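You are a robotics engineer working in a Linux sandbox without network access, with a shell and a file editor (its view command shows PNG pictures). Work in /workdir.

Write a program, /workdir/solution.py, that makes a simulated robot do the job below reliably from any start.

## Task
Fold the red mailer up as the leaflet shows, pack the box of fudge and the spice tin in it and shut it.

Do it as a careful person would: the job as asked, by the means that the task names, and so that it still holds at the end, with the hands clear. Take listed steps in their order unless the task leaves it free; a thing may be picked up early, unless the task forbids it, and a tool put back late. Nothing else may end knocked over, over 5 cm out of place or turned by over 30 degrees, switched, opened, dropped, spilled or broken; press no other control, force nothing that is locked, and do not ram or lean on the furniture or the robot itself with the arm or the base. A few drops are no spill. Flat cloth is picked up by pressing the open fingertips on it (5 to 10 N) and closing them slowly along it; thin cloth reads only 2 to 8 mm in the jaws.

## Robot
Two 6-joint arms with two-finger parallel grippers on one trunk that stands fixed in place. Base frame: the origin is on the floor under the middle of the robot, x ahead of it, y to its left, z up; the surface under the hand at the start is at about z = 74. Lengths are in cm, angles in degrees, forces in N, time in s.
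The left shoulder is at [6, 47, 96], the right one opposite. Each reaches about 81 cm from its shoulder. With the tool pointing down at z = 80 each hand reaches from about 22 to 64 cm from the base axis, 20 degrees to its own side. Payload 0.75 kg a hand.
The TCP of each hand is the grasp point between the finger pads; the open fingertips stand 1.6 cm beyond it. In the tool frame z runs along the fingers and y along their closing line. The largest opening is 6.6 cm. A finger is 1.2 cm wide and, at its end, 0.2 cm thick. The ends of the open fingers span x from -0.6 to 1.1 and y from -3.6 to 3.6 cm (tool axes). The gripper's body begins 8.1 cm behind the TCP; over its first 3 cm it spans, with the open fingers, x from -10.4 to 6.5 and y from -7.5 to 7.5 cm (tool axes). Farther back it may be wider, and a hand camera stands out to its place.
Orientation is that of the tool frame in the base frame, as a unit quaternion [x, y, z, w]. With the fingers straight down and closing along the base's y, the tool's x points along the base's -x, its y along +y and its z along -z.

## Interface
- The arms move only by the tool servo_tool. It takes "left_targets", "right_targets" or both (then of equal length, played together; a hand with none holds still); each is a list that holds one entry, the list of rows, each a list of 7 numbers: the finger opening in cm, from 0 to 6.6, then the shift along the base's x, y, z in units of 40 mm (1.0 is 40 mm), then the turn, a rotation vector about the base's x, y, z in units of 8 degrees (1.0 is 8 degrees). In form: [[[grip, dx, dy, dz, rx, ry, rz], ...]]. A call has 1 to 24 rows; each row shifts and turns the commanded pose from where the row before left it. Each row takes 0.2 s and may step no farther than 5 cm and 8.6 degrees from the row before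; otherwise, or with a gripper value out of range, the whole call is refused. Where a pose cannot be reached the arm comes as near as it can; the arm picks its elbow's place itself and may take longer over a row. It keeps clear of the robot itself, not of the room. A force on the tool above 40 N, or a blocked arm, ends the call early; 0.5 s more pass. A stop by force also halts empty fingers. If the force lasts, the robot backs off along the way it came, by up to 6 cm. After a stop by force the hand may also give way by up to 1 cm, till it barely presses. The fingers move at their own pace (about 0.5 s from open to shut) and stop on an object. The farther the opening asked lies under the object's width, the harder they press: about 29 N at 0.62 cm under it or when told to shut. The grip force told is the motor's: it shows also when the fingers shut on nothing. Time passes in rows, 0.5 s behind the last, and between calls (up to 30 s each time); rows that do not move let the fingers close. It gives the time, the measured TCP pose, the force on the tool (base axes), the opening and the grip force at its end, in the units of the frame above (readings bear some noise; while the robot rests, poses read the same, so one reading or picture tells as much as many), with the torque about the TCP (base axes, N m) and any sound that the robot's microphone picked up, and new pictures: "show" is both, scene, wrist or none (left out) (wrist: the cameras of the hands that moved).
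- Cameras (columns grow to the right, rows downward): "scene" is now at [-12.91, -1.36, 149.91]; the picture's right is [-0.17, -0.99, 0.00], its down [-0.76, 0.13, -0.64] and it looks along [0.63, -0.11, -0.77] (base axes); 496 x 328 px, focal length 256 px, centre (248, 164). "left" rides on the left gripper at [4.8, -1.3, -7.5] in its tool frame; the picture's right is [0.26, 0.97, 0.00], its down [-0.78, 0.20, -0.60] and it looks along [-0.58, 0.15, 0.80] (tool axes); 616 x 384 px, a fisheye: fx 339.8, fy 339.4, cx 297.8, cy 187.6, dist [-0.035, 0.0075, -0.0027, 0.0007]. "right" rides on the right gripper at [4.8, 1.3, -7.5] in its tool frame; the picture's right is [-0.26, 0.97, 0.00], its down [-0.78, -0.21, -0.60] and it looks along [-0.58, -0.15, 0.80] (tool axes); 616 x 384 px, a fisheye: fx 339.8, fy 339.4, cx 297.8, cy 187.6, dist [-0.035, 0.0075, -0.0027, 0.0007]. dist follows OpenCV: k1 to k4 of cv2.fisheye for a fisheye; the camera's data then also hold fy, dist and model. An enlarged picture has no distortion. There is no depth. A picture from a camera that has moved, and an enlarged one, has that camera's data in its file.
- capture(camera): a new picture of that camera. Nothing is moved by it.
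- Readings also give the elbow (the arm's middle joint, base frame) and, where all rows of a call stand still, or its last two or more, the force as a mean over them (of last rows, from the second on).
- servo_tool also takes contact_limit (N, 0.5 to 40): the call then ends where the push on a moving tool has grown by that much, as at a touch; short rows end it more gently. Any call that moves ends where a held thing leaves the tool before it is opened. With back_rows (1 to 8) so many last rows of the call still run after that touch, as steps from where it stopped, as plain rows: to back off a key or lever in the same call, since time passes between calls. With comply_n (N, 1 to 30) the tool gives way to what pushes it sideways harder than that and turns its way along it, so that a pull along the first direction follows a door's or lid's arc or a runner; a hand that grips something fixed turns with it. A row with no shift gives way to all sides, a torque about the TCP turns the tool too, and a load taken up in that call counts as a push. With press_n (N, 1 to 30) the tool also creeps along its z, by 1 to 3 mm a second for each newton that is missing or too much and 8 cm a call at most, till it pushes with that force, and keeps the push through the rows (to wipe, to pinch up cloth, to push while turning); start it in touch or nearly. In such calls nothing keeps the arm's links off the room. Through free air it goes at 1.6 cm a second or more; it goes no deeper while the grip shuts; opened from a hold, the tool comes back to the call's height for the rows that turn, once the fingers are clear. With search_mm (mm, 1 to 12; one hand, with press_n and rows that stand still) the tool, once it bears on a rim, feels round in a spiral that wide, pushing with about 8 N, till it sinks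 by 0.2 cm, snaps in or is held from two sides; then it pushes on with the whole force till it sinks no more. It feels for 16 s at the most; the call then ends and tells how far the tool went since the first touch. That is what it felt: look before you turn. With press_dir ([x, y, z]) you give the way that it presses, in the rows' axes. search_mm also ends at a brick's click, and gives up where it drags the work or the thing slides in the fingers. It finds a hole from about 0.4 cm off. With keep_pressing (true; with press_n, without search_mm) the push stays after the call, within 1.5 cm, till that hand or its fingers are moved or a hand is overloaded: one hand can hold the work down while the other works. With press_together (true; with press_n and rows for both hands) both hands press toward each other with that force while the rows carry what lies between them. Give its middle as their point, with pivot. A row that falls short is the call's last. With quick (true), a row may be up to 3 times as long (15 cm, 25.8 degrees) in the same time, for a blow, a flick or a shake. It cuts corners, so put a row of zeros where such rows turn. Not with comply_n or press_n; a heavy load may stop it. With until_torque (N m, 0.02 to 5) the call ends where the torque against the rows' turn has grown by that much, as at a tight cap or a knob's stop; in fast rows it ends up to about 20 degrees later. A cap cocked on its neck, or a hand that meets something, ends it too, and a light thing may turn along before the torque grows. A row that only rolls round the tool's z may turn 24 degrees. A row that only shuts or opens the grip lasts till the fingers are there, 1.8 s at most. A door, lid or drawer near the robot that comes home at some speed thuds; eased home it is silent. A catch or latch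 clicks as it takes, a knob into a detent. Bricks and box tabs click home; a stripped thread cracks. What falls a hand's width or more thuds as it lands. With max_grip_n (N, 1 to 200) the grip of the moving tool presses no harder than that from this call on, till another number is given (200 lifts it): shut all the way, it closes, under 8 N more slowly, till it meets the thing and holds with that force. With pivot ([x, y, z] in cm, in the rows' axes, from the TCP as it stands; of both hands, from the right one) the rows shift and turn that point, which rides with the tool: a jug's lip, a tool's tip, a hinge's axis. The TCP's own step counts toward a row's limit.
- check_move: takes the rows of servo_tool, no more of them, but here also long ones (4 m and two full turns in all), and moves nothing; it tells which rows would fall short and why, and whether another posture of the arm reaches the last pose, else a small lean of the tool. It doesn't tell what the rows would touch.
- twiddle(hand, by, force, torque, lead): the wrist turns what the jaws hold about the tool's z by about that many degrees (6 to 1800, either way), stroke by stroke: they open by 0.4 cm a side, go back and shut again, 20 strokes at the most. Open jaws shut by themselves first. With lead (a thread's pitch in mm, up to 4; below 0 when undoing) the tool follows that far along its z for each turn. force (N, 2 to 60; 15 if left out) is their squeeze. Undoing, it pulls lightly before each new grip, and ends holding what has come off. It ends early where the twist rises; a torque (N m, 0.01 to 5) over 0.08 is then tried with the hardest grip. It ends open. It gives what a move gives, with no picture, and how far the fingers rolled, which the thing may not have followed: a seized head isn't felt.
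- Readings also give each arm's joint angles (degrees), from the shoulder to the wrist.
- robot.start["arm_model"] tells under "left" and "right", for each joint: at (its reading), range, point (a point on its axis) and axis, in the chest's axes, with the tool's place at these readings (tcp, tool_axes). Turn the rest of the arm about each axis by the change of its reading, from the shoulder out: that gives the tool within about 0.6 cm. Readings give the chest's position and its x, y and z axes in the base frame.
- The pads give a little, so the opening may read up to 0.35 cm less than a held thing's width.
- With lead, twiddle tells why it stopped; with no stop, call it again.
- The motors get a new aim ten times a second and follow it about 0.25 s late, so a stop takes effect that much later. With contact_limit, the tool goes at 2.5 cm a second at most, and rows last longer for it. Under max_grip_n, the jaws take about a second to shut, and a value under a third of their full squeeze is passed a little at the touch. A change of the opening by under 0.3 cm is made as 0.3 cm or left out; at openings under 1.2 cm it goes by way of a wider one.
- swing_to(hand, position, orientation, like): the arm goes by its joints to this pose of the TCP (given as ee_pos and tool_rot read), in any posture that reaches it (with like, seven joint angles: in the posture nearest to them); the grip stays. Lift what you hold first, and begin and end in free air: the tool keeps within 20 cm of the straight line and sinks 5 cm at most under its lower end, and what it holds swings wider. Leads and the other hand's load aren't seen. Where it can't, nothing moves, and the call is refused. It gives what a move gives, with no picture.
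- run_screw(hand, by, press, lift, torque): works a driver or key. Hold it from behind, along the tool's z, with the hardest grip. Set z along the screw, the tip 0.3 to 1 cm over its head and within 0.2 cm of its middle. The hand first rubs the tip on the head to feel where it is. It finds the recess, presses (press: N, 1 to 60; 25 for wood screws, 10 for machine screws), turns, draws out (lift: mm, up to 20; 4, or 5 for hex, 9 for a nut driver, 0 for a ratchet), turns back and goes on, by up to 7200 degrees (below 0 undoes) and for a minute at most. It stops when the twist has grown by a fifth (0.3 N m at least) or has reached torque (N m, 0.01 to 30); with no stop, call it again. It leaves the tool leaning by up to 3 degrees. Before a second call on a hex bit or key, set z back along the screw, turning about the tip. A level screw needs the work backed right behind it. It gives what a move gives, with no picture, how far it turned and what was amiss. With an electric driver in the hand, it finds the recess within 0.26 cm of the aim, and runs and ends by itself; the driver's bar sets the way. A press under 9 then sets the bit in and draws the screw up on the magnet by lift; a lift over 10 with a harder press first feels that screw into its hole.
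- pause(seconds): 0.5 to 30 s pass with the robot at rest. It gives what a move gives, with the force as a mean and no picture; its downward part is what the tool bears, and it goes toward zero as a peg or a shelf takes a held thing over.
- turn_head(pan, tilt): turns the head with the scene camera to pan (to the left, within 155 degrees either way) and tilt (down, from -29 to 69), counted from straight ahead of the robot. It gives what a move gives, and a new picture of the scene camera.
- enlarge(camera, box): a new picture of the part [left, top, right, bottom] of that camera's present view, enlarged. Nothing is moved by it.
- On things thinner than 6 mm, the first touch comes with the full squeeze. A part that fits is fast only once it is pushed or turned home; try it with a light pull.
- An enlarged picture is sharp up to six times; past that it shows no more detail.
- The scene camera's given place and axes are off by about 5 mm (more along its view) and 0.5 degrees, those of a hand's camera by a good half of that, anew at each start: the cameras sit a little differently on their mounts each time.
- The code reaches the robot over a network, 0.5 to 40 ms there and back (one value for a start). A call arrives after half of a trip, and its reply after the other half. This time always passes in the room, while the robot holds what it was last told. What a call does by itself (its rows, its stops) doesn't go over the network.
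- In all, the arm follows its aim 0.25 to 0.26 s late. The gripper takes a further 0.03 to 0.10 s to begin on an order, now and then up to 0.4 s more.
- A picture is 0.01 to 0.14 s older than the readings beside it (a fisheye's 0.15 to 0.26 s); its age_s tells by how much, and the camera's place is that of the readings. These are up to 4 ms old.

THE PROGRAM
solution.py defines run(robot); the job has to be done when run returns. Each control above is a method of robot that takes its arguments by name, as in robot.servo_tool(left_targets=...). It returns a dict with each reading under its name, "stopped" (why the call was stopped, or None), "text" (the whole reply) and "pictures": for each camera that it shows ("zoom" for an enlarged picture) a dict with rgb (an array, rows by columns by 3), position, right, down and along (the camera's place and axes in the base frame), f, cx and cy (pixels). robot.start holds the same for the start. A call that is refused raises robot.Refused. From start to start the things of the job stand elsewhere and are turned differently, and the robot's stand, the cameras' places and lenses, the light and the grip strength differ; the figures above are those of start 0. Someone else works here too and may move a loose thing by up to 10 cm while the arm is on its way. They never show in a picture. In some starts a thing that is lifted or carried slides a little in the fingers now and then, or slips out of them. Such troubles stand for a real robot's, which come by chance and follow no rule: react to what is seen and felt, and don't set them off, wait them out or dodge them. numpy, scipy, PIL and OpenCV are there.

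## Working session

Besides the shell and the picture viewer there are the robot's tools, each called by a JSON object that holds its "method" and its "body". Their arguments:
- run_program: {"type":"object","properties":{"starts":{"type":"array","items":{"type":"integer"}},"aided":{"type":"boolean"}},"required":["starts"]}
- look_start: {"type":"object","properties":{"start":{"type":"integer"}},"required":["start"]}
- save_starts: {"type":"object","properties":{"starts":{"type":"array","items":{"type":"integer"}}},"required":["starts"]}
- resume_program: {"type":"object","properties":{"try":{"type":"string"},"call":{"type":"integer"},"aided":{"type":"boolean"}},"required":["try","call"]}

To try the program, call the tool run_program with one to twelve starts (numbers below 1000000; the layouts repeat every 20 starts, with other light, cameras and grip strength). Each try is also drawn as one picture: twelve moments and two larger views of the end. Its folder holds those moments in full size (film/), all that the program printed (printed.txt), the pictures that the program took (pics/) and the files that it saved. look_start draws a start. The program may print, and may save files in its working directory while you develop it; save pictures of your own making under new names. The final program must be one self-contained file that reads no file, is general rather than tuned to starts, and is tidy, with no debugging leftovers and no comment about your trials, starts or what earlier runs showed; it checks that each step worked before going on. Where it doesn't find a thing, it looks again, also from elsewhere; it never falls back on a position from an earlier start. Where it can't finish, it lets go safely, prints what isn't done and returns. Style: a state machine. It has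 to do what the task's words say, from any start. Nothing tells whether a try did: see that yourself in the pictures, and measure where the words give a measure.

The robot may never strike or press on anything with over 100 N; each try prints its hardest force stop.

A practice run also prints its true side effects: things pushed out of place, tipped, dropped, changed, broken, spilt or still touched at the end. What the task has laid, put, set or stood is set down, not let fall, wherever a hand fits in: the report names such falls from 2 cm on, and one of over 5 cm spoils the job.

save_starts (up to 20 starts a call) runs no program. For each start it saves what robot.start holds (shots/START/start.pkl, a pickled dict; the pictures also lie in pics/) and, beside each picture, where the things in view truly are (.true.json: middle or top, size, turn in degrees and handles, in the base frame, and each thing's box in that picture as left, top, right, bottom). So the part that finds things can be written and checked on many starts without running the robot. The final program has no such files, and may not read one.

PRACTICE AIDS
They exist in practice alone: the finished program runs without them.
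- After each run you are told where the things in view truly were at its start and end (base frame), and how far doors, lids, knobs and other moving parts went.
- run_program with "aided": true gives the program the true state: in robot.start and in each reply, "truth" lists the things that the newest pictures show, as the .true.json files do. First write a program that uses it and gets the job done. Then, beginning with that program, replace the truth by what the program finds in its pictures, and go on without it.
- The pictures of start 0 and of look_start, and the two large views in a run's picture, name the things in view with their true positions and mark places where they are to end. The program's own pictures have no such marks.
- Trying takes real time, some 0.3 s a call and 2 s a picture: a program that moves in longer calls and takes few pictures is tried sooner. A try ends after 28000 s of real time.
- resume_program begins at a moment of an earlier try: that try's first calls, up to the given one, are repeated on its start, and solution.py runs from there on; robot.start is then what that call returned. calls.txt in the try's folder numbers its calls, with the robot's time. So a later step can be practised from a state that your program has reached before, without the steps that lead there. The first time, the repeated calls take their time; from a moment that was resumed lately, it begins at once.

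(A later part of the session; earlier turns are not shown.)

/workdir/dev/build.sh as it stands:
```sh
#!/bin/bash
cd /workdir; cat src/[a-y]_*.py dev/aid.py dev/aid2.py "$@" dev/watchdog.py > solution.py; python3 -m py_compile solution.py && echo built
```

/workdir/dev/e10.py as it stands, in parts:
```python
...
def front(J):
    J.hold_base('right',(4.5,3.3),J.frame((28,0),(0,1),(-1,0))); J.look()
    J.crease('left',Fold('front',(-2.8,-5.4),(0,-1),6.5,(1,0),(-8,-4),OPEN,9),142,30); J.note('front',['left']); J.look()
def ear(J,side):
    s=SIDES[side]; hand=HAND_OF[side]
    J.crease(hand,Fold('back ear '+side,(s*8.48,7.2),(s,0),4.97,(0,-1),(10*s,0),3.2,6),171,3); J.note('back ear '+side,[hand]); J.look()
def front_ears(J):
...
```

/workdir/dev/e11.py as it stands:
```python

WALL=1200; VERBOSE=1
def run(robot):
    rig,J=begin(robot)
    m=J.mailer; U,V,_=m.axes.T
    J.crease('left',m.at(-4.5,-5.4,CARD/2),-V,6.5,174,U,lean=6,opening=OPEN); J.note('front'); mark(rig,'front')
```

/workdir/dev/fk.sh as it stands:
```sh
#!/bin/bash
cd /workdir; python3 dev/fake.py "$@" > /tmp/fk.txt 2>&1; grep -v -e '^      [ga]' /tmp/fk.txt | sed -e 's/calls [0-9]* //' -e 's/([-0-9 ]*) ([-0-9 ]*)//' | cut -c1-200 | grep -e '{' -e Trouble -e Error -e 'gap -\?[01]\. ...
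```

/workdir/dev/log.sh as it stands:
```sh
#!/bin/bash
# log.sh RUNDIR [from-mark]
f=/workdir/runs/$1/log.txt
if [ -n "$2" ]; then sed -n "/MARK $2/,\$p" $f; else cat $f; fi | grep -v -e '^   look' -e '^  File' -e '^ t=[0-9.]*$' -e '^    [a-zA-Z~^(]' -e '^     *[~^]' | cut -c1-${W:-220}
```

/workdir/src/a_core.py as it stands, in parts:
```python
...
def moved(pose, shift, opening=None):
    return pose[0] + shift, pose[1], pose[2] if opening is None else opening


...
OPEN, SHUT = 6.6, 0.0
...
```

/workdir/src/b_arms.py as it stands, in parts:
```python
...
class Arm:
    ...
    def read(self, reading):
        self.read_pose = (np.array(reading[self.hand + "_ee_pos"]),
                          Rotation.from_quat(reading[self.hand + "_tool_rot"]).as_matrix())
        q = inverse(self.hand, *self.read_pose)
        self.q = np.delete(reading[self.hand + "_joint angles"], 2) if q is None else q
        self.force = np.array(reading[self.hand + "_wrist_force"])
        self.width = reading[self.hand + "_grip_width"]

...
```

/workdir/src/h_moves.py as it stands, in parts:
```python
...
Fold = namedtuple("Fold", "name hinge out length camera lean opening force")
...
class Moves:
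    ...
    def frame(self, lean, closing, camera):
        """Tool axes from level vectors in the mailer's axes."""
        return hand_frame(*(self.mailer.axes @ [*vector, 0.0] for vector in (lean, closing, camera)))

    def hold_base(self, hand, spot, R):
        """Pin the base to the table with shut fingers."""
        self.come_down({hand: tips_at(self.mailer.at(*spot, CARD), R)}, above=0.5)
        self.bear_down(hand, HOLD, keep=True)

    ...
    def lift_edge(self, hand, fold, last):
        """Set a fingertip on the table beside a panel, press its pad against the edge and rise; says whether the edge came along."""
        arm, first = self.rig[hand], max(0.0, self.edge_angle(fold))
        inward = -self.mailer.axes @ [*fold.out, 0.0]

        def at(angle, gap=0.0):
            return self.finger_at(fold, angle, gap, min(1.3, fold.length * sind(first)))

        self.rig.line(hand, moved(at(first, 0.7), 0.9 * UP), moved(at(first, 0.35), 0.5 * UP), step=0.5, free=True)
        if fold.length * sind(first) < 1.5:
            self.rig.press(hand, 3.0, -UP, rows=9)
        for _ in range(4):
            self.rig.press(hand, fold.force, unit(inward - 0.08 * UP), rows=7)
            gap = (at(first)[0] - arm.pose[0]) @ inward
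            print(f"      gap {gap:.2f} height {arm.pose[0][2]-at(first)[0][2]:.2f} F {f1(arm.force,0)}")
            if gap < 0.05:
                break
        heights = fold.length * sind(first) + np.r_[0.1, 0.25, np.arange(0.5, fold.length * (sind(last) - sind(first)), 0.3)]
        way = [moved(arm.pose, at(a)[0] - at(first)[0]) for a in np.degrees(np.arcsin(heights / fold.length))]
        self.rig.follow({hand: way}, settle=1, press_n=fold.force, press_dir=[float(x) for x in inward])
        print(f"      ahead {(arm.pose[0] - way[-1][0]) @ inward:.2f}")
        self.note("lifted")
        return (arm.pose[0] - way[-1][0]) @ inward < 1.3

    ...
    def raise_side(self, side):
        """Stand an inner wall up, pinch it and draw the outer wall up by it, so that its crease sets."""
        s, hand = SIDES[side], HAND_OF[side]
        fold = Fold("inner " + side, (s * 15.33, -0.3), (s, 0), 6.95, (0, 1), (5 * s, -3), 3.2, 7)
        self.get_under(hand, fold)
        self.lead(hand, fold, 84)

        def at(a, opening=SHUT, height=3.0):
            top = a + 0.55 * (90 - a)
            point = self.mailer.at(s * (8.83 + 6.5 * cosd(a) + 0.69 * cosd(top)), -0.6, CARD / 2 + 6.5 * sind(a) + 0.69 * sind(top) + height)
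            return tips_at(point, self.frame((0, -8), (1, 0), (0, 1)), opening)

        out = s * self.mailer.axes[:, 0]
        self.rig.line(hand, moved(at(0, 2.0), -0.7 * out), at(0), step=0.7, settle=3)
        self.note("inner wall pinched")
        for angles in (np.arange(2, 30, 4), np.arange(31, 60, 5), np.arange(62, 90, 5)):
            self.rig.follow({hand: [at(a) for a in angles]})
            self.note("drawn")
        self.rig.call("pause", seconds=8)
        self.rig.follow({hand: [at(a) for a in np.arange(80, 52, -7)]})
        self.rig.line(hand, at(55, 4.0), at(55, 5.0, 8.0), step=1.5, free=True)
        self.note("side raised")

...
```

View /workdir/start0/pics/000_scene.png

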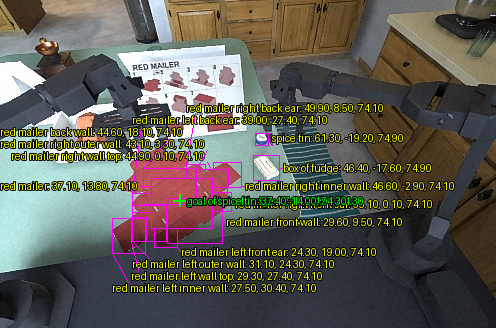

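```bash
cd /workdir; python3 - <<'E'
import re
s=open('src/h_moves.py').read()
s=s.replace("""        way = [moved(arm.pose, at(a)[0] - at(first)[0]) for a in np.degrees(np.arcsin(heights / fold.length))]
""","""        way = [arm.pose] * 3 + [moved(arm.pose, at(a)[0] - at(first)[0]) for a in np.degrees(np.arcsin(heights / fold.length))]
""")
s=s.replace("(0, 1), (5 * s, -3), 3.2, 7)","(0, 1), (9 * s, -3), 4.6, 7)")
open('src/h_moves.py','w').write(s)
s=open('dev/e10.py').read()
s=s.replace("J.hold_base('right',(4.5,3.3),J.frame((28,0),(0,1),(-1,0)))","J.hold_base('right',(2.5,3.0),J.frame((30,0),(0,1),(-1,0)))")
s=s.replace("Fold('front',(-2.8,-5.4),(0,-1),6.5,(1,0),(-8,-4),OPEN,9)","Fold('front',(-2.3,-5.4),(0,-1),6.5,(1,0),(-15,-9),OPEN,6.5)")
s=s.replace("(10*s,0),3.2,6)","(13*s,0),3.2,6)")
open('dev/e10.py','w').write(s)
E
dev/build.sh dev/e10.py; dev/fk.sh 0 x; cat dev/fake.py
```

```text
built
lifted t 22.1 gap 4.1 plat 1.3  
lifted t 34.2 gap 3.1 plat 1.1  
led t 38.3 gap 1.2 plat 5.0  
front t 71.3 gap 1.2 plat 6.4  
{'L': (-1, 15), 'R': (-1, 15)}
wall held t 76.0 gap 3.1 plat 4.7  {'l:front': -0.7, 'l:front ear L': -0.1}
sweep t 83.0 gap 5.4 plat 2.3  {'r:front ear R': -0.4}
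pinched t 88.5 gap 3.5 plat 5.6  {'r:front': -0.4, 'r:front ear R': -0.1}
sweep t 96.4 gap 3.5 plat 2.3  {'l:front': -0.1, 'l:front ear L': -0.4}
pinched t 101.9 gap 3.5 plat 5.8  {'l:front': -0.4, 'l:front ear L': -0.1}
front ear R t 104.7 gap 3.5 plat 5.8  {'r:front': -0.4, 'r:front ear R': -0.4}
front ear L t 107.5 gap 3.5 plat 5.8  {'l:front': -1.0, 'l:front ear L': -0.6}
lifted t 136.2 gap 3.5 plat 7.0  {'l:front ear L': 0.3}
led t 152.6 gap 1.5 plat 7.0  
back ear R t 159.0 gap 1.5 plat 7.0  
lifted t 196.3 gap 3.4 plat 4.6  {'l:front ear L': 0.3}
led t 212.7 gap 1.0 plat 4.6  
back ear L t 219.1 gap 1.0 plat 4.6  
ear pinched t 229.3 gap 4.0 plat 4.6  {'l:back ear L': -0.2}
back wall t 231.4 gap 3.4 plat 4.6  {'l:back ear L': -0.2}
back wall t 233.5 gap 1.3 plat 4.6  {'l:back ear L': -0.2}
back wall t 237.7 gap 0.8 plat 4.6  {'l:back ear L': -0.2, 'l:front ear L': 0.3}
straddling t 242.4 gap 1.5 plat 5.0  {'r:back ear R': 0.4, 'r:front ear R': 0.4}
clamped t 246.6 gap 2.0 plat 5.0  {'r:back ear R': -0.2, 'r:front ear R': -0.2}
released t 249.8 gap 2.0 plat 5.0  {'l:back ear L': -0.2, 'l:front ear L': 0.3}
upright t 301.9 gap 7.9 plat 5.0  {'l:inner L': -0.5}
over t 303.4 gap 5.6 plat 5.0  {'l:inner L': -0.6}
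over t 305.5 gap 4.0 plat 5.0  {'l:inner L': -0.9}
down t 307.6 gap 3.2 plat 5.0  {'l:inner L': -0.7, 'l:outer L': 0.2}
down t 309.5 gap 1.5 plat 5.0  {'l:outer L': 0.2, 'l:inner L': -0.6, 'l:top L': 0.2}
deep t 310.6 gap 1.6 plat 5.0  {'l:outer L': 0.2, 'l:top L': 0.2, 'l:inner L': 0.3, 'l:back ear L': 0.5, 'l:front ear L': 0.5}
rolled t 312.5 gap 2.0 plat 5.0  {'l:back ear L': -0.1, 'l:front ear L': -0.2, 'l:outer L': -0.5, 'l:top L': -0.5, 'l:inner L': -0.5}
held t 315.4 gap 2.0 plat 5.0  {'l:back ear L': -0.2, 'l:front ear L': -0.2, 'l:outer L': -0.5, 'l:top L': -0.5, 'l:inner L': -0.5}
released t 318.8 gap 2.0 plat 5.0  {'r:back ear R': -0.2, 'r:front ear R': -0.2}
upright t 370.7 gap 7.7 plat 5.1  {'r:inner R': -0.5}
over t 372.2 gap 5.6 plat 5.1  {'r:inner R': -0.6}
over t 374.3 gap 4.0 plat 5.1  {'r:inner R': -0.9}
down t 376.4 gap 2.4 plat 5.1  {'r:inner R': -0.7, 'r:outer R': 0.2}
down t 378.3 gap 1.5 plat 5.1  {'r:outer R': 0.2, 'r:inner R': -0.6, 'r:top R': 0.2}
deep t 379.4 gap 1.6 plat 5.1  {'r:outer R': 0.2, 'r:top R': 0.2, 'r:inner R': 0.3, 'r:back ear R': 0.5, 'r:front ear R': 0.5}
rolled t 381.3 gap 2.0 plat 5.1  {'r:back ear R': -0.1, 'r:front ear R': -0.2, 'r:outer R': -0.5, 'r:top R': -0.5, 'r:inner R': -0.5}
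rolled t 381.3 calls 156 gap 2.0 plat 5.1 (51 33 102 -10 40 -122) (58 46 74 -8 55 -117) {'r:back ear
# kinematic stand-in for the robot, to catch reach and clearance errors offline
import sys
src=open('/workdir/solution.py').read().split('# ---- development watchdog')[0]
exec(src)
class Fake:
    def __init__(s,num):
        s.start=pickle.load(open(f'/workdir/shots/{num}/start.pkl','rb')); s.t=0; s.r={k:v for k,v in s.start.items() if k!='pictures'}; s.n=0; s.trace=[]
        s.pose={h:(np.array(s.r[h+'_ee_pos']),Rotation.from_quat(s.r[h+'_tool_rot']).as_matrix()) for h in HANDS}
        s.mingap=9; s.minplat=9; s.near={}
    def reply(s):
        for h in HANDS: s.r[h+'_ee_pos']=list(s.pose[h][0]); s.r[h+'_tool_rot']=list(Rotation.from_matrix(s.pose[h][1]).as_quat())
        s.n+=1; return {**s.r,'t':round(s.t,1),'stopped':None,'text':''}
    def servo_tool(s,left_targets=None,right_targets=None,**kw):
        T={'left':left_targets,'right':right_targets}; n=len((left_targets or right_targets)[0]); assert n<=24
        for k in range(n):
            for h in HANDS:
                if T[h]:
                    r=np.array(T[h][0][k]); assert np.linalg.norm(r[1:4])*4<5 and np.linalg.norm(r[4:])*8<8.6 and 0<=r[0]<=6.6,r
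                    s.pose[h]=(s.pose[h][0]+4*r[1:4],from_rotvec(8*r[4:])@s.pose[h][1]); s.r[h+'_grip_width']=r[0]
                    if kw.get('press_n') and k==0: s.pose[h]=(s.pose[h][0]+(0.5 if n in (6,9,7,12,10) and not np.any(r[1:]) else 0)*np.array(kw['press_dir']),s.pose[h][1])
            P=[(*s.pose[h],s.r[h+'_grip_width']) for h in HANDS]; s.mingap=min(s.mingap,hands_gap(*P)); s.minplat=min(s.minplat,*map(platform_gap,P))
            if JOB:
                for nm,(R,t) in JOB[0].mailer.panel_poses().items():
                    if R[2,2]<0.9:
                        for h,p in zip(HANDS,P):
                            if not T[h]: continue
                            d=distance_to_hand(GRID[nm]@R.T+t,p)-CARD/2
                            if d<0.6: s.near[h[0]+':'+nm]=round(min(d,s.near.get(h[0]+':'+nm,9)),1)
        s.t+=0.2*n+0.5; return s.reply()
    def pause(s,seconds): s.t+=seconds; return s.reply()
JOB=[]
def grid(o):
    o=np.array(o,'f4'); g=np.stack(np.meshgrid(*[np.linspace(a,b,2+int((b-a)/0.5)) for a,b in zip(o.min(0),o.max(0))]),-1).reshape(-1,2)
    return np.array([[*p,0] for p in g if cv2.pointPolygonTest(o,(float(p[0]),float(p[1])),True)>-0.01])
GRID={n:grid(p[3]) for n,p in PANELS.items()}
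STICTION[:]=0
sag=lambda h,q: np.zeros(6)
NUM=int(sys.argv[1]); fake=Fake(NUM)
def begin(robot):
    rig=Rig(robot); J=Moves(rig); T=json.load(open(f'/workdir/shots/{NUM}/pics/000_scene.true.json')); T=T if isinstance(T,list) else T['things']
    J.mailer=true_mailer({'truth':T}) if len(sys.argv)<3 else Mailer(*WORK_PLACE); J.T=truth({'truth':T}); JOB.append(J); return rig,J
def fnote(self,tag='',*a,**k):
    print(tag,'t',round(fake.t,1),'calls',fake.n,'gap',round(fake.mingap,1),'plat',round(fake.minplat,1),*[f1(self.rig[h].q,0) for h in HANDS],fake.near or ''); fake.near={}; fake.mingap=fake.minplat=9
    if tag=='slid': self.mailer=Mailer(*WORK_PLACE); self.T={'red mailer':{'centre':WORK_PLACE[:2],'yaw':-90}}
    A=self.mailer.angles; L=sys._getframe(1).f_locals
    if tag=='let go': A[L['fold'].name.replace('inner','top')]=13.0
    if tag=='side raised': A['outer '+L['side']]=50.0; A['top '+L['side']]=A['inner '+L['side']]=10.0
    if tag=='front': A['front']=80.0
    if tag.startswith('back ear'): A[tag]=91.0
    if tag.startswith('front ear '): A[tag]=91.0; A['front']=80.0
    if tag=='wall held': A['front']=85.0
    if tag=='pinched': A['front ear '+L['side']]=172.0
    if tag=='back wall': A['back']=L['last']
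    if tag=='upright': A['outer '+L['side']]=90.0
    if tag=='over': A['top '+L['side']]=A['inner '+L['side']]=L['hi']/2
    if tag=='down': A['top '+L['side']]=A['inner '+L['side']]=min(90,L['hi']/2+3)
    A.update(globals().get('FAKE_ANGLES',{}).get(tag,{}))
    return self.mailer
Moves.note=fnote
Moves.look=lambda self,*a,**k: self.mailer
mark=lambda J,t: None
Rig.call=_call
run(fake)
```

{"method": "run_program", "body": {"starts": [13,20], "aided": true}}

```text
start 13: the program ran to its end; ended at 140 s after 88 calls; force stops 0; side effects: gift mailer is still touched; picture: runs/025_start13/film.png
truly, at the start (base frame, cm): red mailer middle [33.2, 8.8, 74.1], turned -50.0 degrees; box of fudge middle [48.3, -19.3, 74.9], turned 10.0 degrees; red mailer inside top [33.5, 9.1, 74.3], turned -50.0 degrees; spice tin middle [59.1, -10.1, 74.9], turned -24.0 degrees; red mailer left back ear middle [32.8, 22.6, 74.1], turned to 0.0 degrees (shut 90.0, open 0.0); red mailer back wall middle [39.9, 14.4, 74.1], turned to -0.0 degrees (shut 90.0, open 0.0); red mailer left lid wing middle [40.0, 27.5, 74.1], turned to 0.0 degrees (shut 90.0, open 0.0); red mailer lid middle [46.4, 19.8, 74.1], turned to -0.0 degrees (shut 90.0, open 0.0); red mailer left outer wall middle [25.5, 18.2, 74.1], turned to -0.0 degrees (shut 90.0, open 0.0); red mailer right front ear middle [33.5, -5.0, 74.1], turned to -0.0 degrees (shut 90.0, open 0.0); red mailer left wall top middle [23.2, 20.9, 74.1], turned to 0.0 degrees (shut 90.0, open 0.0); red mailer tuck flap middle [52.6, 24.9, 74.1], turned to -0.0 degrees (shut 90.0, open 0.0); red mailer left inner wall middle [20.9, 23.6, 74.1], turned to 0.0 degrees (shut 90.0, open 0.0); red mailer right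 back ear middle [46.7, 5.9, 74.1], turned to 0.0 degrees (shut 90.0, open 0.0); red mailer right wall top middle [43.2, -3.2, 74.1], turned to 0.0 degrees (shut 90.0, open 0.0); red mailer right inner wall middle [45.4, -6.0, 74.1], turned to 0.0 degrees (shut 90.0, open 0.0)
truly, at the end (base frame, cm): red mailer middle [38.2, 6.3, 74.1], turned -95.0 degrees; box of fudge middle [48.3, -19.3, 74.9], turned 10.0 degrees; red mailer inside top [38.6, 6.3, 74.3], turned -95.0 degrees; spice tin middle [59.1, -10.1, 74.9], turned -24.0 degrees; red mailer front wall middle [29.6, 7.0, 74.2], turned to 0.0 degrees (shut 90.0, open 0.0); red mailer back wall middle [46.8, 5.6, 74.2], turned to 0.0 degrees (shut 90.0, open 0.0); red mailer right outer wall middle [37.2, -5.8, 74.2], turned to 0.0 degrees (shut 90.0, open 0.0); red mailer right back ear middle [45.8, -5.2, 74.2], turned to 0.1 degrees (shut 90.0, open 0.0); red mailer left front ear middle [30.6, 17.8, 74.2], turned to 0.0 degrees (shut 90.0, open 0.0); red mailer right wall top middle [36.9, -9.3, 74.2], turned to -0.0 degrees (shut 90.0, open 0.0); red mailer right front ear middle [28.8, -3.9, 74.2], turned to 0.0 degrees (shut 90.0, open 0.0); red mailer lid middle [55.3, 4.9, 74.2], turned to -0.0 degrees (shut 90.0, open 0.0); red mailer left outer wall middle [39.2, 18.3, 74.2], turned to 0.0 degrees (shut 90.0, open 0.0); red mailer left back ear middle [47.5, 16.4, 74.2], turned to 0.1 degrees (shut 90.0, open 0.0); red mailer right lid wing middle [54.5, -5.2, 74.2], turned to 0.0 degrees (shut 90.0, open 0.0); red mailer right inner wall middle [36.6, -12.9, 74.2], turned to 0.0 degrees (shut 90.0, open 0.0)
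truly, parts that move: red mailer left back ear turns from 90 (shut) to 0 (open) degrees: 0 at the start, 0 to 0.1 on the way, 0.1 at the end; red mailer back wall turns from 90 (shut) to 0 (open) degrees: -0 at the start, -0 to -0 on the way, 0 at the end; red mailer left lid wing turns from 90 (shut) to 0 (open) degrees: 0 at the start, 0 to 0 on the way, 0 at the end; red mailer lid turns from 90 (shut) to 0 (open) degrees: -0 at the start, -0 to -0 on the way, -0 at the end; red mailer left outer wall turns from 90 (shut) to 0 (open) degrees: -0 at the start, -0 to -0 on the way, 0 at the end; red mailer right front ear turns from 90 (shut) to 0 (open) degrees: -0 at the start, -0 to -0 on the way, 0 at the end; red mailer left wall top turns from 90 (shut) to 0 (open) degrees: 0 at the start, -0.1 to 0 on the way, -0.1 at the end; red mailer tuck flap turns from 90 (shut) to 0 (open) degrees: -0 at the start, -0 to -0 on the way, 0 at the end

start 20: the program ran to its end; ended at 144 s after 93 calls; force stops 1, the hardest at 42 N; side effects: gift mailer is still touched; picture: runs/025_start20/film.png
truly, at the start (base frame, cm): red mailer middle [37.1, 13.8, 74.1], turned -60.0 degrees; box of fudge middle [46.4, -17.6, 74.9], turned 20.0 degrees; red mailer inside top [37.4, 14.0, 74.3], turned -60.0 degrees; spice tin middle [61.3, -19.2, 74.9], turned -130.0 degrees; red mailer front wall middle [29.6, 9.5, 74.1], turned to 0.0 degrees (shut 90.0, open 0.0); red mailer left front ear middle [24.3, 19.0, 74.1], turned to -0.0 degrees (shut 90.0, open 0.0); red mailer left outer wall middle [31.0, 24.3, 74.1], turned to -0.0 degrees (shut 90.0, open 0.0); red mailer left wall top middle [29.3, 27.4, 74.1], turned to 0.0 degrees (shut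 90.0, open 0.0); red mailer back wall middle [44.6, 18.1, 74.1], turned to -0.0 degrees (shut 90.0, open 0.0); red mailer left back ear middle [39.0, 27.4, 74.1], turned to 0.0 degrees (shut 90.0, open 0.0); red mailer left inner wall middle [27.5, 30.4, 74.1], turned to 0.0 degrees (shut 90.0, open 0.0); red mailer right front ear middle [35.1, 0.1, 74.1], turned to -0.0 degrees (shut 90.0, open 0.0); red mailer right outer wall middle [43.1, 3.3, 74.1], turned to -0.0 degrees (shut 90.0, open 0.0); red mailer right back ear middle [49.9, 8.6, 74.1], turned to 0.0 degrees (shut 90.0, open 0.0); red mailer right wall top middle [44.9, 0.2, 74.1], turned to 0.0 degrees (shut 90.0, open 0.0); red mailer lid middle [51.9, 22.3, 74.1], turned to -0.0 degrees (shut 90.0, open 0.0)
truly, at the end (base frame, cm): red mailer middle [37.3, 6.7, 74.1], turned -93.0 degrees; box of fudge middle [46.4, -17.6, 74.9], turned 20.0 degrees; red mailer inside top [37.7, 6.7, 74.3], turned -93.0 degrees; spice tin middle [61.3, -19.2, 74.9], turned -130.0 degrees; red mailer front wall middle [28.7, 7.2, 74.2], turned to 0.8 degrees (shut 90.0, open 0.0); red mailer back wall middle [46.0, 6.2, 74.1], turned to 0.0 degrees (shut 90.0, open 0.0); red mailer right outer wall middle [36.6, -5.4, 74.2], turned to 0.0 degrees (shut 90.0, open 0.0); red mailer right back ear middle [45.2, -4.6, 74.2], turned to 0.1 degrees (shut 90.0, open 0.0); red mailer left front ear middle [29.4, 18.1, 74.2], turned to 0.0 degrees (shut 90.0, open 0.0); red mailer right wall top middle [36.4, -8.9, 74.2], turned to -0.1 degrees (shut 90.0, open 0.0); red mailer right front ear middle [28.2, -3.6, 74.2], turned to 0.0 degrees (shut 90.0, open 0.0); red mailer lid middle [54.4, 5.7, 74.1], turned to -0.0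 degrees (shut 90.0, open 0.0); red mailer left outer wall middle [38.0, 18.8, 74.2], turned to 0.0 degrees (shut 90.0, open 0.0); red mailer right lid wing middle [53.8, -4.4, 74.2], turned to 0.0 degrees (shut 90.0, open 0.0); red mailer left back ear middle [46.4, 17.1, 74.2], turned to 0.0 degrees (shut 90.0, open 0.0); red mailer right inner wall middle [36.2, -12.5, 74.2], turned to 0.1 degrees (shut 90.0, open 0.0)
truly, parts that move: red mailer front wall turns from 90 (shut) to 0 (open) degrees: 0 at the start, 0 to 0.9 on the way, 0.8 at the end; red mailer left front ear turns from 90 (shut) to 0 (open) degrees: -0 at the start, -0 to -0 on the way, 0 at the end; red mailer left outer wall turns from 90 (shut) to 0 (open) degrees: -0 at the start, -0 to -0 on the way, 0 at the end; red mailer left wall top turns from 90 (shut) to 0 (open) degrees: 0 at the start, -0.1 to 0 on the way, -0.1 at the end; red mailer back wall turns from 90 (shut) to 0 (open) degrees: -0 at the start, -0 to -0 on the way, 0 at the end; red mailer left back ear turns from 90 (shut) to 0 (open) degrees: 0 at the start, 0 to 0 on the way, 0 at the end; red mailer left inner wall turns from 90 (shut) to 0 (open) degrees: 0 at the start, 0 to 0.1 on the way, 0.1 at the end; red mailer right front ear turns from 90 (shut) to 0 (open) degrees: -0 at the start, -0 to -0 on the way, 0 at the end
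```

```bash
cd /workdir; W=260 dev/log.sh 025_start20 placed; W=260 dev/log.sh 025_start13 placed; grep look runs/025_start20/log.txt
```

```text
#### MARK placed t 66.9 call 42
      gap -0.47 height 0.52 F (-8 3 -0)
      ahead 4.53
lifted t=86.8 | l (34.22 7.91 4.97) e(0.00 0.00 0.00) F(0 -0 -1) g6.60 | r (40.25 3.30 0.48) e(0.27 0.09 -0.04) F(-0 -2 25) g0.00 || M=(36.8, 6.6, 74.1, -90.0, 0)
let go t=89.5 | l (26.47 7.69 4.82) e(0.00 0.00 0.00) F(1 -3 -1) g6.60
      gap -0.38 height 0.35 F (-8 4 4)
      ahead 3.72
lifted t=100.9 | l (33.83 8.39 4.91) e(0.00 0.00 0.00) F(-1 0 -2) g6.60 || M=(36.9, 6.6, 74.1, -91.0, 0)
let go t=103.5 | l (27.01 8.72 4.61) e(0.00 0.00 0.00) F(2 -3 -2) g6.60
      gap -0.36 height 0.38 F (-8 4 4)
      ahead 3.54
lifted t=114.5 | l (33.65 8.38 4.61) e(0.00 0.00 0.00) F(-1 1 -2) g6.60 || M=(37.0, 6.6, 74.1, -92.0, 0) | front 0.9
let go t=117.0 | l (27.11 8.64 4.38) e(0.00 0.00 0.00) F(1 -3 -2) g6.60
      gap -0.43 height 0.34 F (-8 3 2)
      ahead 3.01
lifted t=128.0 | l (33.31 8.44 4.57) e(0.00 0.00 0.00) F(-1 1 -2) g6.60 | r (40.43 3.29 0.52) e(0.44 0.08 -0.01) F(-1 -2 24) g0.00 || M=(37.2, 6.7, 74.1, -93.0, 0) | front 0.2
let go t=130.3 | l (27.20 8.80 4.38) e(0.00 0.00 0.00) F(2 -3 -1) g6.60
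      gap -0.30 height 0.33 F (-8 3 3)
      ahead 3.73
lifted t=141.6 | l (34.25 8.65 4.88) e(0.00 0.00 0.00) F(-1 0 -2) g6.60 || M=(37.3, 6.7, 74.1, -93.0, 0) | front 0.8
let go t=144.1 | l (27.58 9.13 4.56) e(0.00 0.00 0.00) F(3 -3 -2) g6.60
Traceback (most recent call last):
<run_path>.Trouble: could not lift the front
#### MARK placed t 62.0 call 37
      gap -0.34 height 0.26 F (-6 2 1)
      ahead 4.09
lifted t=82.4 | l (33.26 8.44 4.70) e(0.00 0.00 0.00) F(-1 1 -2) g6.56 | r (39.90 4.06 0.54) e(0.23 0.12 0.00) F(-1 -2 25) g0.00 || M=(37.5, 6.1, 74.1, -91.0, 0)
let go t=85.0 | l (26.08 8.22 4.51) e(0.00 0.00 0.00) F(1 -3 -1) g6.56
      gap -0.01 height 0.14 F (-9 5 4)
      ahead 2.52
lifted t=96.3 | l (31.89 8.85 4.59) e(0.00 0.00 0.00) F(-0 1 -1) g6.56 | r (40.03 4.02 0.50) e(0.36 0.08 -0.04) F(0 -3 24) g0.00 || M=(37.7, 6.2, 74.1, -92.0, 0)
let go t=98.5 | l (26.69 8.93 4.40) e(0.00 0.00 0.00) F(2 -3 -2) g6.56
      gap -0.09 height 0.24 F (-9 4 3)
      ahead 3.18
lifted t=109.9 | l (32.91 8.81 4.70) e(0.00 0.00 0.00) F(-1 0 -3) g6.56 || M=(37.9, 6.2, 74.1, -93.0, 0)
let go t=112.3 | l (26.88 9.00 4.47) e(0.00 0.00 0.00) F(2 -3 -2) g6.56
      gap -0.06 height 0.17 F (-9 6 4)
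      ahead 2.82
lifted t=123.7 | l (32.71 8.93 4.73) e(0.00 0.00 0.00) F(-1 0 -2) g6.56 || M=(38.0, 6.3, 74.1, -94.0, 0)
let go t=126.0 | l (27.17 9.36 4.46) e(0.00 0.00 0.00) F(2 -3 -2) g6.56 | r (40.15 4.01 0.51) e(0.48 0.07 -0.03) F(0 -2 24) g0.00
      gap 0.01 height 0.15 F (-8 5 5)
      ahead 2.54
lifted t=137.4 | l (32.54 9.07 4.63) e(0.00 0.00 0.00) F(-0 -0 -1) g6.56 || M=(38.2, 6.3, 74.1, -95.0, 0)
let go t=139.6 | l (27.31 9.48 4.39) e(0.00 0.00 0.00) F(2 -3 -2) g6.56
Traceback (most recent call last):
<run_path>.Trouble: could not lift the front
   look () -> 36.60 6.22 -81.0 moved 0.40 -0.58 -1.0 n=[318] {} true [36.2, 6.8, 74.2] -80.0
   look () -> 36.55 5.42 -88.6 moved 0.35 -0.58 -0.6 n=[319] {} true [36.2, 6.0, 74.2] -88.0
   look () -> 36.74 5.71 -88.8 moved 0.19 0.28 -0.1 n=[274] {} true [36.4, 6.3, 74.1] -88.0
   look ('left',) -> 36.75 5.70 -88.8 moved 0.01 -0.01 -0.0 n=[212, 59] [ 0.07  0.27  0.08  0.13 -0.04  0.21] {} true [36.4, 6.3, 74.1] -88.0
   look ('left',) -> 37.18 5.98 -90.9 moved 0.43 0.28 -2.2 n=[207, 75] [ 0.23 -0.12 -0.14 -0.04  0.01  0.03] {} true [36.8, 6.6, 74.1] -90.0
   look ('left',) -> 37.31 6.02 -91.6 moved 0.13 0.04 -0.7 n=[204, 73] [ 0.01 -0.03  0.05  0.01  0.03 -0.01] {} true [36.9, 6.6, 74.1] -91.0
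   look ('left',) -> 37.39 6.04 -92.1 moved 0.07 0.03 -0.4 n=[205, 73] [ 0.06 -0.01 -0.01  0.02  0.03  0.05] {} true [37.0, 6.6, 74.1] -92.0
   look ('left',) -> 37.56 6.10 -93.1 moved 0.18 0.06 -1.1 n=[211, 72] [-0.12  0.   -0.01  0.02  0.04  0.08] {} true [37.2, 6.7, 74.1] -93.0
    J.crease('left',Fold('front',(-2.3,-5.4),(0,-1),6.5,(1,0),(-15,-9),OPEN,6.5),142,30); J.note('front',['left']); J.look()
```

```bash
cd /workdir; cat dev/e14.py; echo ------; cat dev/e13.py; echo -----; W=200 dev/log.sh 024_start20 | head -60
```

```text
WALL=1500; VERBOSE=0
DATA=[]
def raw(rig,hand,d,rot=(0,0,0)):
    a=rig[hand]; d=np.array(d,float); n=3
    rig.call('servo_tool',**{hand+'_targets':[[[0.0,*map(float,d/4/n),*map(float,np.array(rot)/8/n)]]*n+[[0.0]*7]*3]})
    a.sent=(a.sent[0]+d,from_rotvec(rot)@a.sent[1]); r=rig.reply
    qc=inverse(hand,a.sent[0]+a.offset[0],a.sent[1]@a.offset[1])
    DATA.append((hand,qc,a.q.copy(),a.force.copy(),np.array(r[hand+'_torque']),len(DATA)))
    print(hand,d,'p',a.read_pose[0],'dq',qc-a.q,'F',a.force,'T',r[hand+'_torque'],r['stopped'])
def run(robot):
    rig,J=begin(robot)
    for hand,pt in (('left',(25,32,74)),('right',(40,-22,74))):
        J.come_down({hand:tips_at(np.array(pt,float),hand_frame([0,0,0],[1,0,0],[0,MIRROR[hand],0]))},above=0.6)
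        for d in [(0,0,-0.5)]*5+[(0.5,0,0)]*2+[(-0.5,0,0)]*4+[(0.5,0,0)]*2+[(0,0.5,0)]*2+[(0,-0.5,0)]*4+[(0,0.5,0)]*2+[(0,0,0.7)]*5: raw(rig,hand,d)
        rig[hand].goal=rig[hand].q.copy(); rig[hand].learn(); J.withdraw(hand)
    pickle.dump(DATA,open('data.pkl','wb'))
------

WALL=3500; VERBOSE=0
def tipzoom(J,hand,fold):
    a=J.rig[hand]; cam=J.eyes.hand(hand); out=J.mailer.axes@[*fold.out,0.0]; p,R,o=a.pose
    x,y=project(cam,p+R@(TIP+[0,np.sign(R[:,1]@out)*o/2,0])); J.rig.call('enlarge',camera=hand,box=[int(x-50),int(y-40),int(x+50),int(y+26)])
def ang(J):
    J.eyes.zoom(J.mailer.at(0,4,3),17); T=truth(J.rig.reply)
    if 'front' not in T: J.eyes.hand('left'); T=truth(J.rig.reply)
    return T['front']['now'] if 'front' in T else None
def trial(J,lean,force,touch,down,pre,pic=False,opening=OPEN):
    hand='left'; rig=J.rig; arm=rig[hand]; fold=Fold('front',(3.5,-5.4),(0,-1),6.5,(1,0),lean,opening,force)
    inward=J.mailer.axes[:,1]; at=lambda a,g=0.0: J.finger_at(fold,a,g)
    rig.line(hand,moved(at(0,0.8),1.6*UP),step=1.5,free=True); J.look(hand)
    rig.line(hand,moved(at(0,0.7),0.9*UP),moved(at(0,0.35),0.5*UP),step=0.5,free=True)
    rig.press(hand,touch,-UP,rows=9); o=f"lean {lean} N {force} touch {touch} down {down} pre {pre}: z0 {arm.pose[0][2]-at(0)[0][2]:.2f} Fz {arm.force[2]:.0f}"
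    if pic: tipzoom(J,hand,fold)
    for k in range(3):
        rig.press(hand,force,unit(inward-down*UP),rows=7); gap=(at(0)[0]-arm.pose[0])@inward
        if gap<0.05: break
    if pre: rig.follow({hand:[moved(arm.pose,0.025*UP)]},settle=5,press_n=force,press_dir=[float(x) for x in inward])
    gap=(at(0)[0]-arm.pose[0])@inward; p0=arm.pose
    o+=f" | gap {gap:.2f} z {arm.pose[0][2]-at(0)[0][2]:.2f} F{f1(arm.force,0)}"
    if pic: tipzoom(J,hand,fold)
    for hs in ((0.1,0.2,0.35),(0.6,0.9,1.15)):
        rig.follow({hand:[moved(p0,h*UP) for h in hs]},settle=1,press_n=force,press_dir=[float(x) for x in inward])
        a=ang(J); o+=f" | up {arm.pose[0][2]-p0[0][2]:.2f} in {(arm.pose[0]-p0[0])@inward:.2f} edge {6.5*sind(a or 0):.2f} F{f1(arm.force,0)}"
        if pic: tipzoom(J,hand,fold)
        if (arm.pose[0]-p0[0])@inward>1: break
    print(o); rig.line(hand,moved(arm.pose,1.0*UP*((arm.pose[0]-p0[0])@inward>1)-1.2*inward),free=True)
def run(robot):
    rig,J=begin(robot)
    J.hold_base('right',(4.5,3.3),J.frame((28,0),(0,1),(-1,0))); J.look()
    J.come_down({'left':J.finger_at(Fold('front',(3.5,-5.4),(0,-1),6.5,(1,0),(-8,-4),OPEN,9),0,0.8)},above=1.6)
    for k,args in enumerate([((-8,-4),9,3,0.08,0,True),((-8,-4),9,3,0.08,1),((-8,-11),9,3,0.08,0,True),((-8,4),9,3,0.08,0,True),((-2,-4),9,3,0.08,0),((-8,-4),9,8,0.3,0),((-8,-4),13,3,0.08,0),((-8,0),9,3,0.08,0),((-8,10),9,3,0.08,0),((-8,-4),6,3,0.08,0)]):
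        try: trial(J,*args)
        except Trouble as e: print(args,e); J.rise('left',height=77)
        if k%3==2: J.rise('right',height=76); J.look(); J.hold_base('right',(4.5,3.3),J.frame((28,0),(0,1),(-1,0)))
-----
left [ 0.   0.  -0.5] p [24.44 32.98 76.16] dq [-0.15  1.44  0.25 -0.33 -1.37 -0.09] F [-1.1  0.1  1.6] T [0.08, 0.1, 0.04] None
left [ 0.   0.  -0.5] p [24.45 32.98 76.16] dq [-0.14  2.64  0.24 -0.45 -2.55  0.05] F [ 0.  -0.4  1.1] T [0.03, 0.09, 0.02] None
left [ 0.   0.  -0.5] p [24.46 32.99 76.15] dq [-0.1   3.82  0.18 -0.57 -3.68  0.22] F [-0.4  0.8  2.2] T [0.05, 0.06, -0.01] None
left [ 0.   0.  -0.5] p [24.46 32.99 76.14] dq [-0.1   5.01  0.11 -0.72 -4.79  0.38] F [-1.5 -1.   1.7] T [0.06, 0.1, 0.02] None
left [ 0.   0.  -0.5] p [24.47 32.99 76.14] dq [-0.09  6.22  0.03 -0.87 -5.92  0.56] F [-0.6 -0.2  1.6] T [0.06, 0.07, -0.02] None
left [0.5 0.  0. ] p [24.76 33.05 76.18] dq [-0.26  6.46 -0.47 -0.91 -5.55  0.42] F [-1.5  0.7  0.7] T [-0.05, -0.09, 0.05] None
left [0.5 0.  0. ] p [25.26 33.05 76.19] dq [-0.25  6.38 -0.47 -0.91 -5.48  0.42] F [-2.1  1.8  1. ] T [-0.05, -0.1, 0.02] None
left [-0.5  0.   0. ] p [24.99 33.14 76.12] dq [ 0.18  6.06  0.04 -0.75 -6.    0.8 ] F [ 0.8 -0.5  0.8] T [0.06, 0.06, 0.01] None
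left [-0.5  0.   0. ] p [24.37 33.2  75.98] dq [ 0.17  5.82  0.02 -0.89 -6.09  0.92] F [ 2.  -1.3 -0.9] T [0.06, 0.07, 0.0] None
left [-0.5  0.   0. ] p [23.82 33.22 75.84] dq [ 0.11  5.55  0.07 -0.83 -6.09  0.88] F [ 2.1 -0.5 -0.6] T [0.09, 0.1, 0.01] None
left [-0.5  0.   0. ] p [23.32 33.25 75.79] dq [ 0.13  5.4   0.27 -0.76 -6.49  0.92] F [ 2.6 -0.2 -1.2] T [0.08, 0.08, 0.0] None
left [0.5 0.  0. ] p [23.52 33.35 75.85] dq [-0.11  5.82 -0.5  -0.81 -5.92  0.71] F [-1.6  0.5 -1.6] T [0.04, -0.04, -0.01] None
left [0.5 0.  0. ] p [24.13 33.22 75.96] dq [-0.22  6.02 -0.49 -0.7  -5.66  0.34] F [-1.4  1.1 -1.3] T [-0.04, -0.06, -0.01] None
left [0.  0.5 0. ] p [24.37 33.55 75.96] dq [-0.11  5.76  0.2  -1.02 -6.22  0.67] F [ 0.4 -1.  -1. ] T [0.06, 0.08, 0.04] None
left [0.  0.5 0. ] p [24.26 34.19 75.81] dq [-0.01  5.64 -0.15 -1.   -5.74  1.01] F [ 2.4 -1.2 -1.7] T [0.06, 0.09, 0.03] None
left [ 0.  -0.5  0. ] p [24.09 33.9  75.81] dq [ 0.14  5.81 -0.69 -0.86 -5.37  1.33] F [-0.2  0.9 -1.9] T [-0.02, -0.03, -0.01] None
left [ 0.  -0.5  0. ] p [24.24 33.29 75.95] dq [ 0.03  6.13 -0.74 -0.48 -5.04  0.79] F [-0.7  1.5  0.3] T [-0.08, -0.07, -0.06] None
left [ 0.  -0.5  0. ] p [24.37 32.69 76.09] dq [-0.04  6.32 -0.58 -0.24 -5.16  0.66] F [-1.9  1.3  0.3] T [-0.06, -0.09, -0.03] None
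left [ 0.  -0.5  0. ] p [24.47 32.23 76.1 ] dq [ 0.19  6.26 -0.55 -0.17 -5.01  0.82] F [-1.5  1.5  1.7] T [-0.09, -0.11, -0.02] None
left [0.  0.5 0. ] p [24.51 32.43 76.11] dq [-0.3   6.1  -0.02 -0.32 -5.51  0.31] F [ 1.3 -1.2 -0.7] T [0.04, -0.02, 0.02] None
left [0.  0.5 0. ] p [24.39 32.82 75.99] dq [-0.64  5.79  0.18 -0.6  -5.75  0.17] F [ 0.3 -0.5  0.9] T [0.09, 0.05, 0.0] None
left [0.  0.  0.7] p [24.37 33.03 76.37] dq [-0.32  4.99  0.26 -0.32 -5.36  0.29] F [ 0.5 -0.9 -3.1] T [-0.08, -0.09, -0.02] None
left [0.  0.  0.7] p [24.36 33.05 77.06] dq [-0.29  4.96  0.26 -0.29 -5.23  0.29] F [ 0.6 -0.7 -2.4] T [-0.04, -0.09, -0.02] None
left [0.  0.  0.7] p [24.28 33.12 77.78] dq [-0.31  4.95  0.34 -0.19 -5.52  0.26] F [ 1.4 -1.2 -2.6] T [-0.08, -0.09, -0.02] None
left [0.  0.  0.7] p [24.21 33.21 78.39] dq [-0.24  4.81  0.22 -0.13 -5.25  0.19] F [ 0.5  0.3 -2.7] T [-0.01, -0.06, -0.04] None
left [0.  0.  0.7] p [24.11 33.3  79.04] dq [-0.25  4.68  0.21 -0.04 -5.34  0.1 ] F [ 0.   0.2 -2.2] T [-0.05, -0.11, -0.04] None
right [ 0.   0.  -0.5] p [ 40.31 -21.4   75.59] dq [ 0.14  0.04 -0.65 -0.25 -0.4   0.23] F [-3.4 -4.   4.6] T [-0.03, 0.08, 0.04] None
right [ 0.   0.  -0.5] p [ 40.33 -21.39  75.57] dq [ 0.1   0.72 -0.73 -0.11 -0.87  0.08] F [-11.1  -9.5  18.9] T [-0.01, 0.18, 0.05] None
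right [ 0.   0.  -0.5] p [ 40.35 -21.39  75.56] dq [ 0.12  1.37 -0.71 -0.11 -1.53  0.1 ] F [-15.  -12.8  28.4] T [0.02, 0.27, 0.09] None
   [servo_tool t=124.8 rows=6] r tips=[ 40.53 -21.9   74.09] F=[-0.6 -0.2  0.7] g=0.0 
      >> stopped in row 4 (right hand): the force on the tool passed its limit at 42 N (the readings are from after the stop); the commanded pose is now the measured one
right [ 0.   0.  -0.5] p [ 40.59 -21.39  75.62] dq [ 0.29  2.05 -0.58 -0.03 -1.99  0.21] F [-0.6 -0.2  0.7] T [0.04, -0.1, 0.02] stopped in row 4 (right hand): the force on the tool passed its limit a
right [ 0.   0.  -0.5] p [ 40.65 -21.29  75.6 ] dq [ 0.24  2.68 -0.57 -0.09 -2.41  0.21] F [ 0.1 -1.   4.1] T [-0.08, 0.09, -0.01] None
right [0.5 0.  0. ] p [ 40.82 -21.28  75.6 ] dq [-0.05  2.9  -1.05 -0.02 -2.37  0.03] F [-4.9 -2.9  2.7] T [0.03, 0.0, 0.05] None
right [0.5 0.  0. ] p [ 41.35 -21.2   75.59] dq [-0.04  2.82 -0.96 -0.2  -2.29  0.17] F [-3.  -1.1  2.8] T [0.02, -0.05, 0.03] None
right [-0.5  0.   0. ] p [ 41.38 -21.2   75.58] dq [ 0.33  2.32  0.08 -0.09 -2.69  0.45] F [ 1.   0.4 12.6] T [-0.08, 0.15, 0.01] None
right [-0.5  0.   0. ] p [ 41.31 -21.21  75.59] dq [ 0.63  2.23  0.31  0.06 -2.12  0.49] F [8.7 4.2 7.2] T [-0.03, 0.01, 0.08] None
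right [-0.5  0.   0. ] p [ 40.93 -21.27  75.59] dq [ 0.81  2.28  0.25  0.   -1.88  0.55] F [10.1  2.3  7.1] T [-0.03, 0.0, 0.0] None
right [-0.5  0.   0. ] p [ 40.47 -21.33  75.6 ] dq [ 0.85  2.24  0.42  0.24 -2.22  0.25] F [8.7 2.1 7.2] T [-0.02, -0.01, 0.01] None
right [0.5 0.  0. ] p [ 40.29 -21.34  75.6 ] dq [ 0.38  2.75 -0.68 -0.   -2.01  0.04] F [1.2 0.1 2.1] T [0.04, -0.1, 0.01] None
right [0.5 0.  0. ] p [ 40.31 -21.34  75.59] dq [ 0.01  2.96 -1.16 -0.02 -2.32 -0.08] F [-4.4 -3.9  4.3] T [0.05, -0.01, 0.01] None
right [0.  0.5 0. ] p [ 40.54 -21.13  75.61] dq [ 0.5   2.96 -1.14 -0.05 -2.34  0.43] F [-4.1 -3.6  3.6] T [0.0, -0.03, 0.02] None
right [0.  0.5 0. ] p [ 40.62 -20.74  75.58] dq [ 0.67  2.92 -1.17 -0.06 -2.27  0.62] F [-2.4 -3.6  2.7] T [0.08, -0.02, 0.05] None
right [ 0.  -0.5  0. ] p [ 40.63 -20.73  75.57] dq [ 0.14  2.5  -0.31 -0.03 -2.72  0.07] F [ 0.5 -0.3  8.6] T [-0.02, 0.09, 0.0] None
right [ 0.  -0.5  0. ] p [ 40.64 -20.75  75.57] dq [-0.28  2.32  0.08 -0.29 -2.49 -0.16] F [ 1.8  4.4 10.3] T [-0.07, 0.08, -0.05] None
right [ 0.  -0.5  0. ] p [ 40.61 -20.77  75.58] dq [-0.73  2.21  0.37 -0.55 -2.23 -0.1 ] F [3.4 8.5 6.7] T [0.07, 0.08, -0.01] None
right [ 0.  -0.5  0. ] p [ 40.43 -21.31  75.59] dq [-0.84  2.46 -0.09 -0.56 -2.03 -0.11] F [2.7 8.9 7.3] T [0.05, 0.08, -0.02] None
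right [0.  0.5 0. ] p [ 40.45 -21.49  75.59] dq [-0.17  2.75 -0.7  -0.3  -2.13  0.45] F [-1.7  0.9  2.9] T [0.09, -0.09, 0.01] None
right [0.  0.5 0. ] p [ 40.47 -21.52  75.59] dq [ 0.44  2.92 -1.07 -0.37 -2.41  0.61] F [-4.2 -2.7  2.9] T [0.05, 0.0, -0.03] None
right [0.  0.  0.7] p [ 40.31 -21.55  75.61] dq [ 0.3   1.96 -0.96 -0.25 -2.01  0.39] F [-1.  -1.5  0.3] T [0.09, -0.08, -0.02] None
right [0.  0.  0.7] p [ 39.98 -21.71  75.65] dq [ 0.19  1.05 -0.9  -0.17 -2.19  0.21] F [ 0.1 -1.5 -1.6] T [0.08, -0.03, 0.03] None
right [0.  0.  0.7] p [ 39.87 -21.78  75.95] dq [ 0.18  0.41 -0.69 -0.19 -2.35  0.22] F [ 1.   0.5 -2. ] T [0.07, -0.03, 0.01] None
right [0.  0.  0.7] p [ 39.92 -21.75  76.62] dq [ 0.19  0.3  -0.54 -0.19 -2.39  0.23] F [-1.  -0.5 -2.1] T [0.1, -0.02, -0.02] None
right [0.  0.  0.7] p [ 39.93 -21.72  77.27] dq [ 0.17  0.2  -0.47 -0.19 -2.36  0.2 ] F [ 0.1  1.2 -2.6] T [0.1, -0.06, 0.01] None
```

```bash
cd /workdir; cat runs/025_start20/calls.txt | sed -n 40,62p | cut -c1-260; ls runs/025_start20/pics | tail -30; W=200 dev/log.sh 023_start20 | head -40
```

```text
40 65.8 s enlarge
41 65.8 s enlarge
42 66.9 s pause
43 69.8 s servo_tool
44 70.9 s servo_tool
45 72.6 s servo_tool
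46 72.6 s enlarge
47 75.6 s servo_tool
48 76.7 s servo_tool
49 76.7 s enlarge
50 76.7 s capture
51 78.2 s servo_tool
52 80.5 s servo_tool
53 82.4 s servo_tool
54 86.8 s servo_tool
55 86.8 s enlarge
56 89.5 s servo_tool
57 89.5 s enlarge
58 89.5 s enlarge
59 89.5 s capture
60 92.3 s servo_tool
61 94.7 s servo_tool
62 96.6 s servo_tool
074_left.json
074_left.png
081_zoom.json
081_zoom.png
083_zoom.json
083_zoom.png
084_zoom.json
084_zoom.png
085_left.json
085_left.png
092_zoom.json
092_zoom.png
094_zoom.json
094_zoom.png
095_zoom.json
095_zoom.png
096_left.json
096_left.png
102_zoom.json
102_zoom.png
105_zoom.json
105_zoom.png
106_zoom.json
106_zoom.png
107_left.json
107_left.png
113_zoom.json
113_zoom.png
115_zoom.json
115_zoom.png
lean (-8, -4) N 9 touch 3 down 0.08 pre 0: z0 0.36 Fz 1 | gap -0.35 z 0.33 F(-10 6 6) | up 0.20 in 0.28 edge 0.24 F(-8 2 -2) | up 0.36 in 0.39 edge 0.36 F(-8 -1 -3)
lean (-8, -4) N 9 touch 3 down 0.08 pre 1: z0 0.07 Fz 6 | gap -0.61 z 0.28 F(-11 4 -1) | up 0.12 in 0.05 edge 0.49 F(-10 4 -2) | up 0.22 in 0.28 edge 0.56 F(-7 -2 -3)
lean (-8, -11) N 9 touch 3 down 0.08 pre 0: z0 -0.04 Fz 10 | gap -0.38 z -0.04 F(-9 7 8) | up 0.10 in 0.06 edge 0.19 F(-8 1 -2) | up 0.36 in 0.22 edge 0.44 F(-8 -2 -3)
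lean (-8, 4) N 9 touch 3 down 0.08 pre 0: z0 0.88 Fz 4 | gap -0.95 z 0.86 F(-4 4 4) | up 1.09 in 1.90 edge 0.00 F(-2 3 1)
lean (-2, -4) N 9 touch 3 down 0.08 pre 0: z0 -0.30 Fz 8 | gap -0.15 z -0.31 F(-7 8 8) | up 0.35 in 0.44 edge 0.33 F(-6 4 -1) | up 0.51 in 0.61 edge 0.52 F(-7 1 -2)
lean (-8, -4) N 9 touch 8 down 0.3 pre 0: z0 0.09 Fz 11 | gap -0.17 z 0.12 F(-7 7 8) | up 0.35 in 0.38 edge 0.52 F(-10 5 0) | up 0.28 in 0.42 edge 0.42 F(-6 -0 -3)
lean (-8, -4) N 13 touch 3 down 0.08 pre 0: z0 0.04 Fz 7 | gap -0.63 z 0.01 F(-12 10 12) | up 0.49 in 0.59 edge 0.61 F(-11 4 -1) | up 0.42 in 0.81 edge 0.57 F(-10 1 -2)
lean (-8, 0) N 9 touch 3 down 0.08 pre 0: z0 0.17 Fz 5 | gap -0.58 z 0.20 F(-10 8 8) | up 0.99 in 2.05 edge 0.00 F(-2 2 0)
((-8, 10), 9, 3, 0.08, 0) the hands would meet
Traceback (most recent call last):
<run_path>.Trouble: the hands would meet
```

```bash
cd /workdir; ls runs runs/021_start20 runs/019_* | head -80; for f in dev/e7.py dev/e8.py dev/e9.py dev/e11.py dev/e12.py; do echo "== $f"; grep -n "def \|pry\|lift" $f | cut -c1-220 | head -20; done
```

```text
runs:
002_start10
003_start17
004_start13
005_start18
006_start18
007_start18
008_start13
008_start18
008_start5
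009_start18
009_start38
009_start53
010_start18
010_start38
010_start58
010_start78
011_start0
011_start14
011_start5
012_start0
012_start13
013_start13
014_start13
015_start0
015_start13
016_start0
016_start13
016_start20
016_start33
017_start13
017_start20
018_start13
018_start20
019_start13
019_start20
020_start13
020_start20
021_start13
021_start20
022_start13
022_start20
023_start20
024_start20
025_start13
025_start20

runs/019_start13:
calls.txt
film
film.png
hang.txt
log.txt
pics
printed.txt
solution.py

runs/019_start20:
calls.txt
film
film.png
hang.txt
log.txt
pics
printed.txt
solution.py

runs/021_start20:
calls.txt
film
film.png
hang.txt
log.txt
pics
printed.txt
solution.py
== dev/e7.py
4:def finish(): pickle.dump(log,open('sys.pkl','wb'))
5:def run(robot):
9:    def rec(kind,traj):
12:    def jmove(tg,n,kind):
== dev/e8.py
3:def run(robot):
25:            rig.follow({'left':[P(arc(a,Lr-pre)) for a in np.arange(a0+3,a1+1,3)]},show='wrist'); say(rig,f'lift {a1}',['left']); print(where()); report(rig.reply)
== dev/e9.py
4:def holder(rig,h,m,u,v,axis):
15:def crease(rig,h,hinge,out,L,A,tilt=10,pre=0.5,rmin=None):
29:def run(robot):
== dev/e11.py
3:def run(robot):
== dev/e12.py
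4:def run(robot):
```

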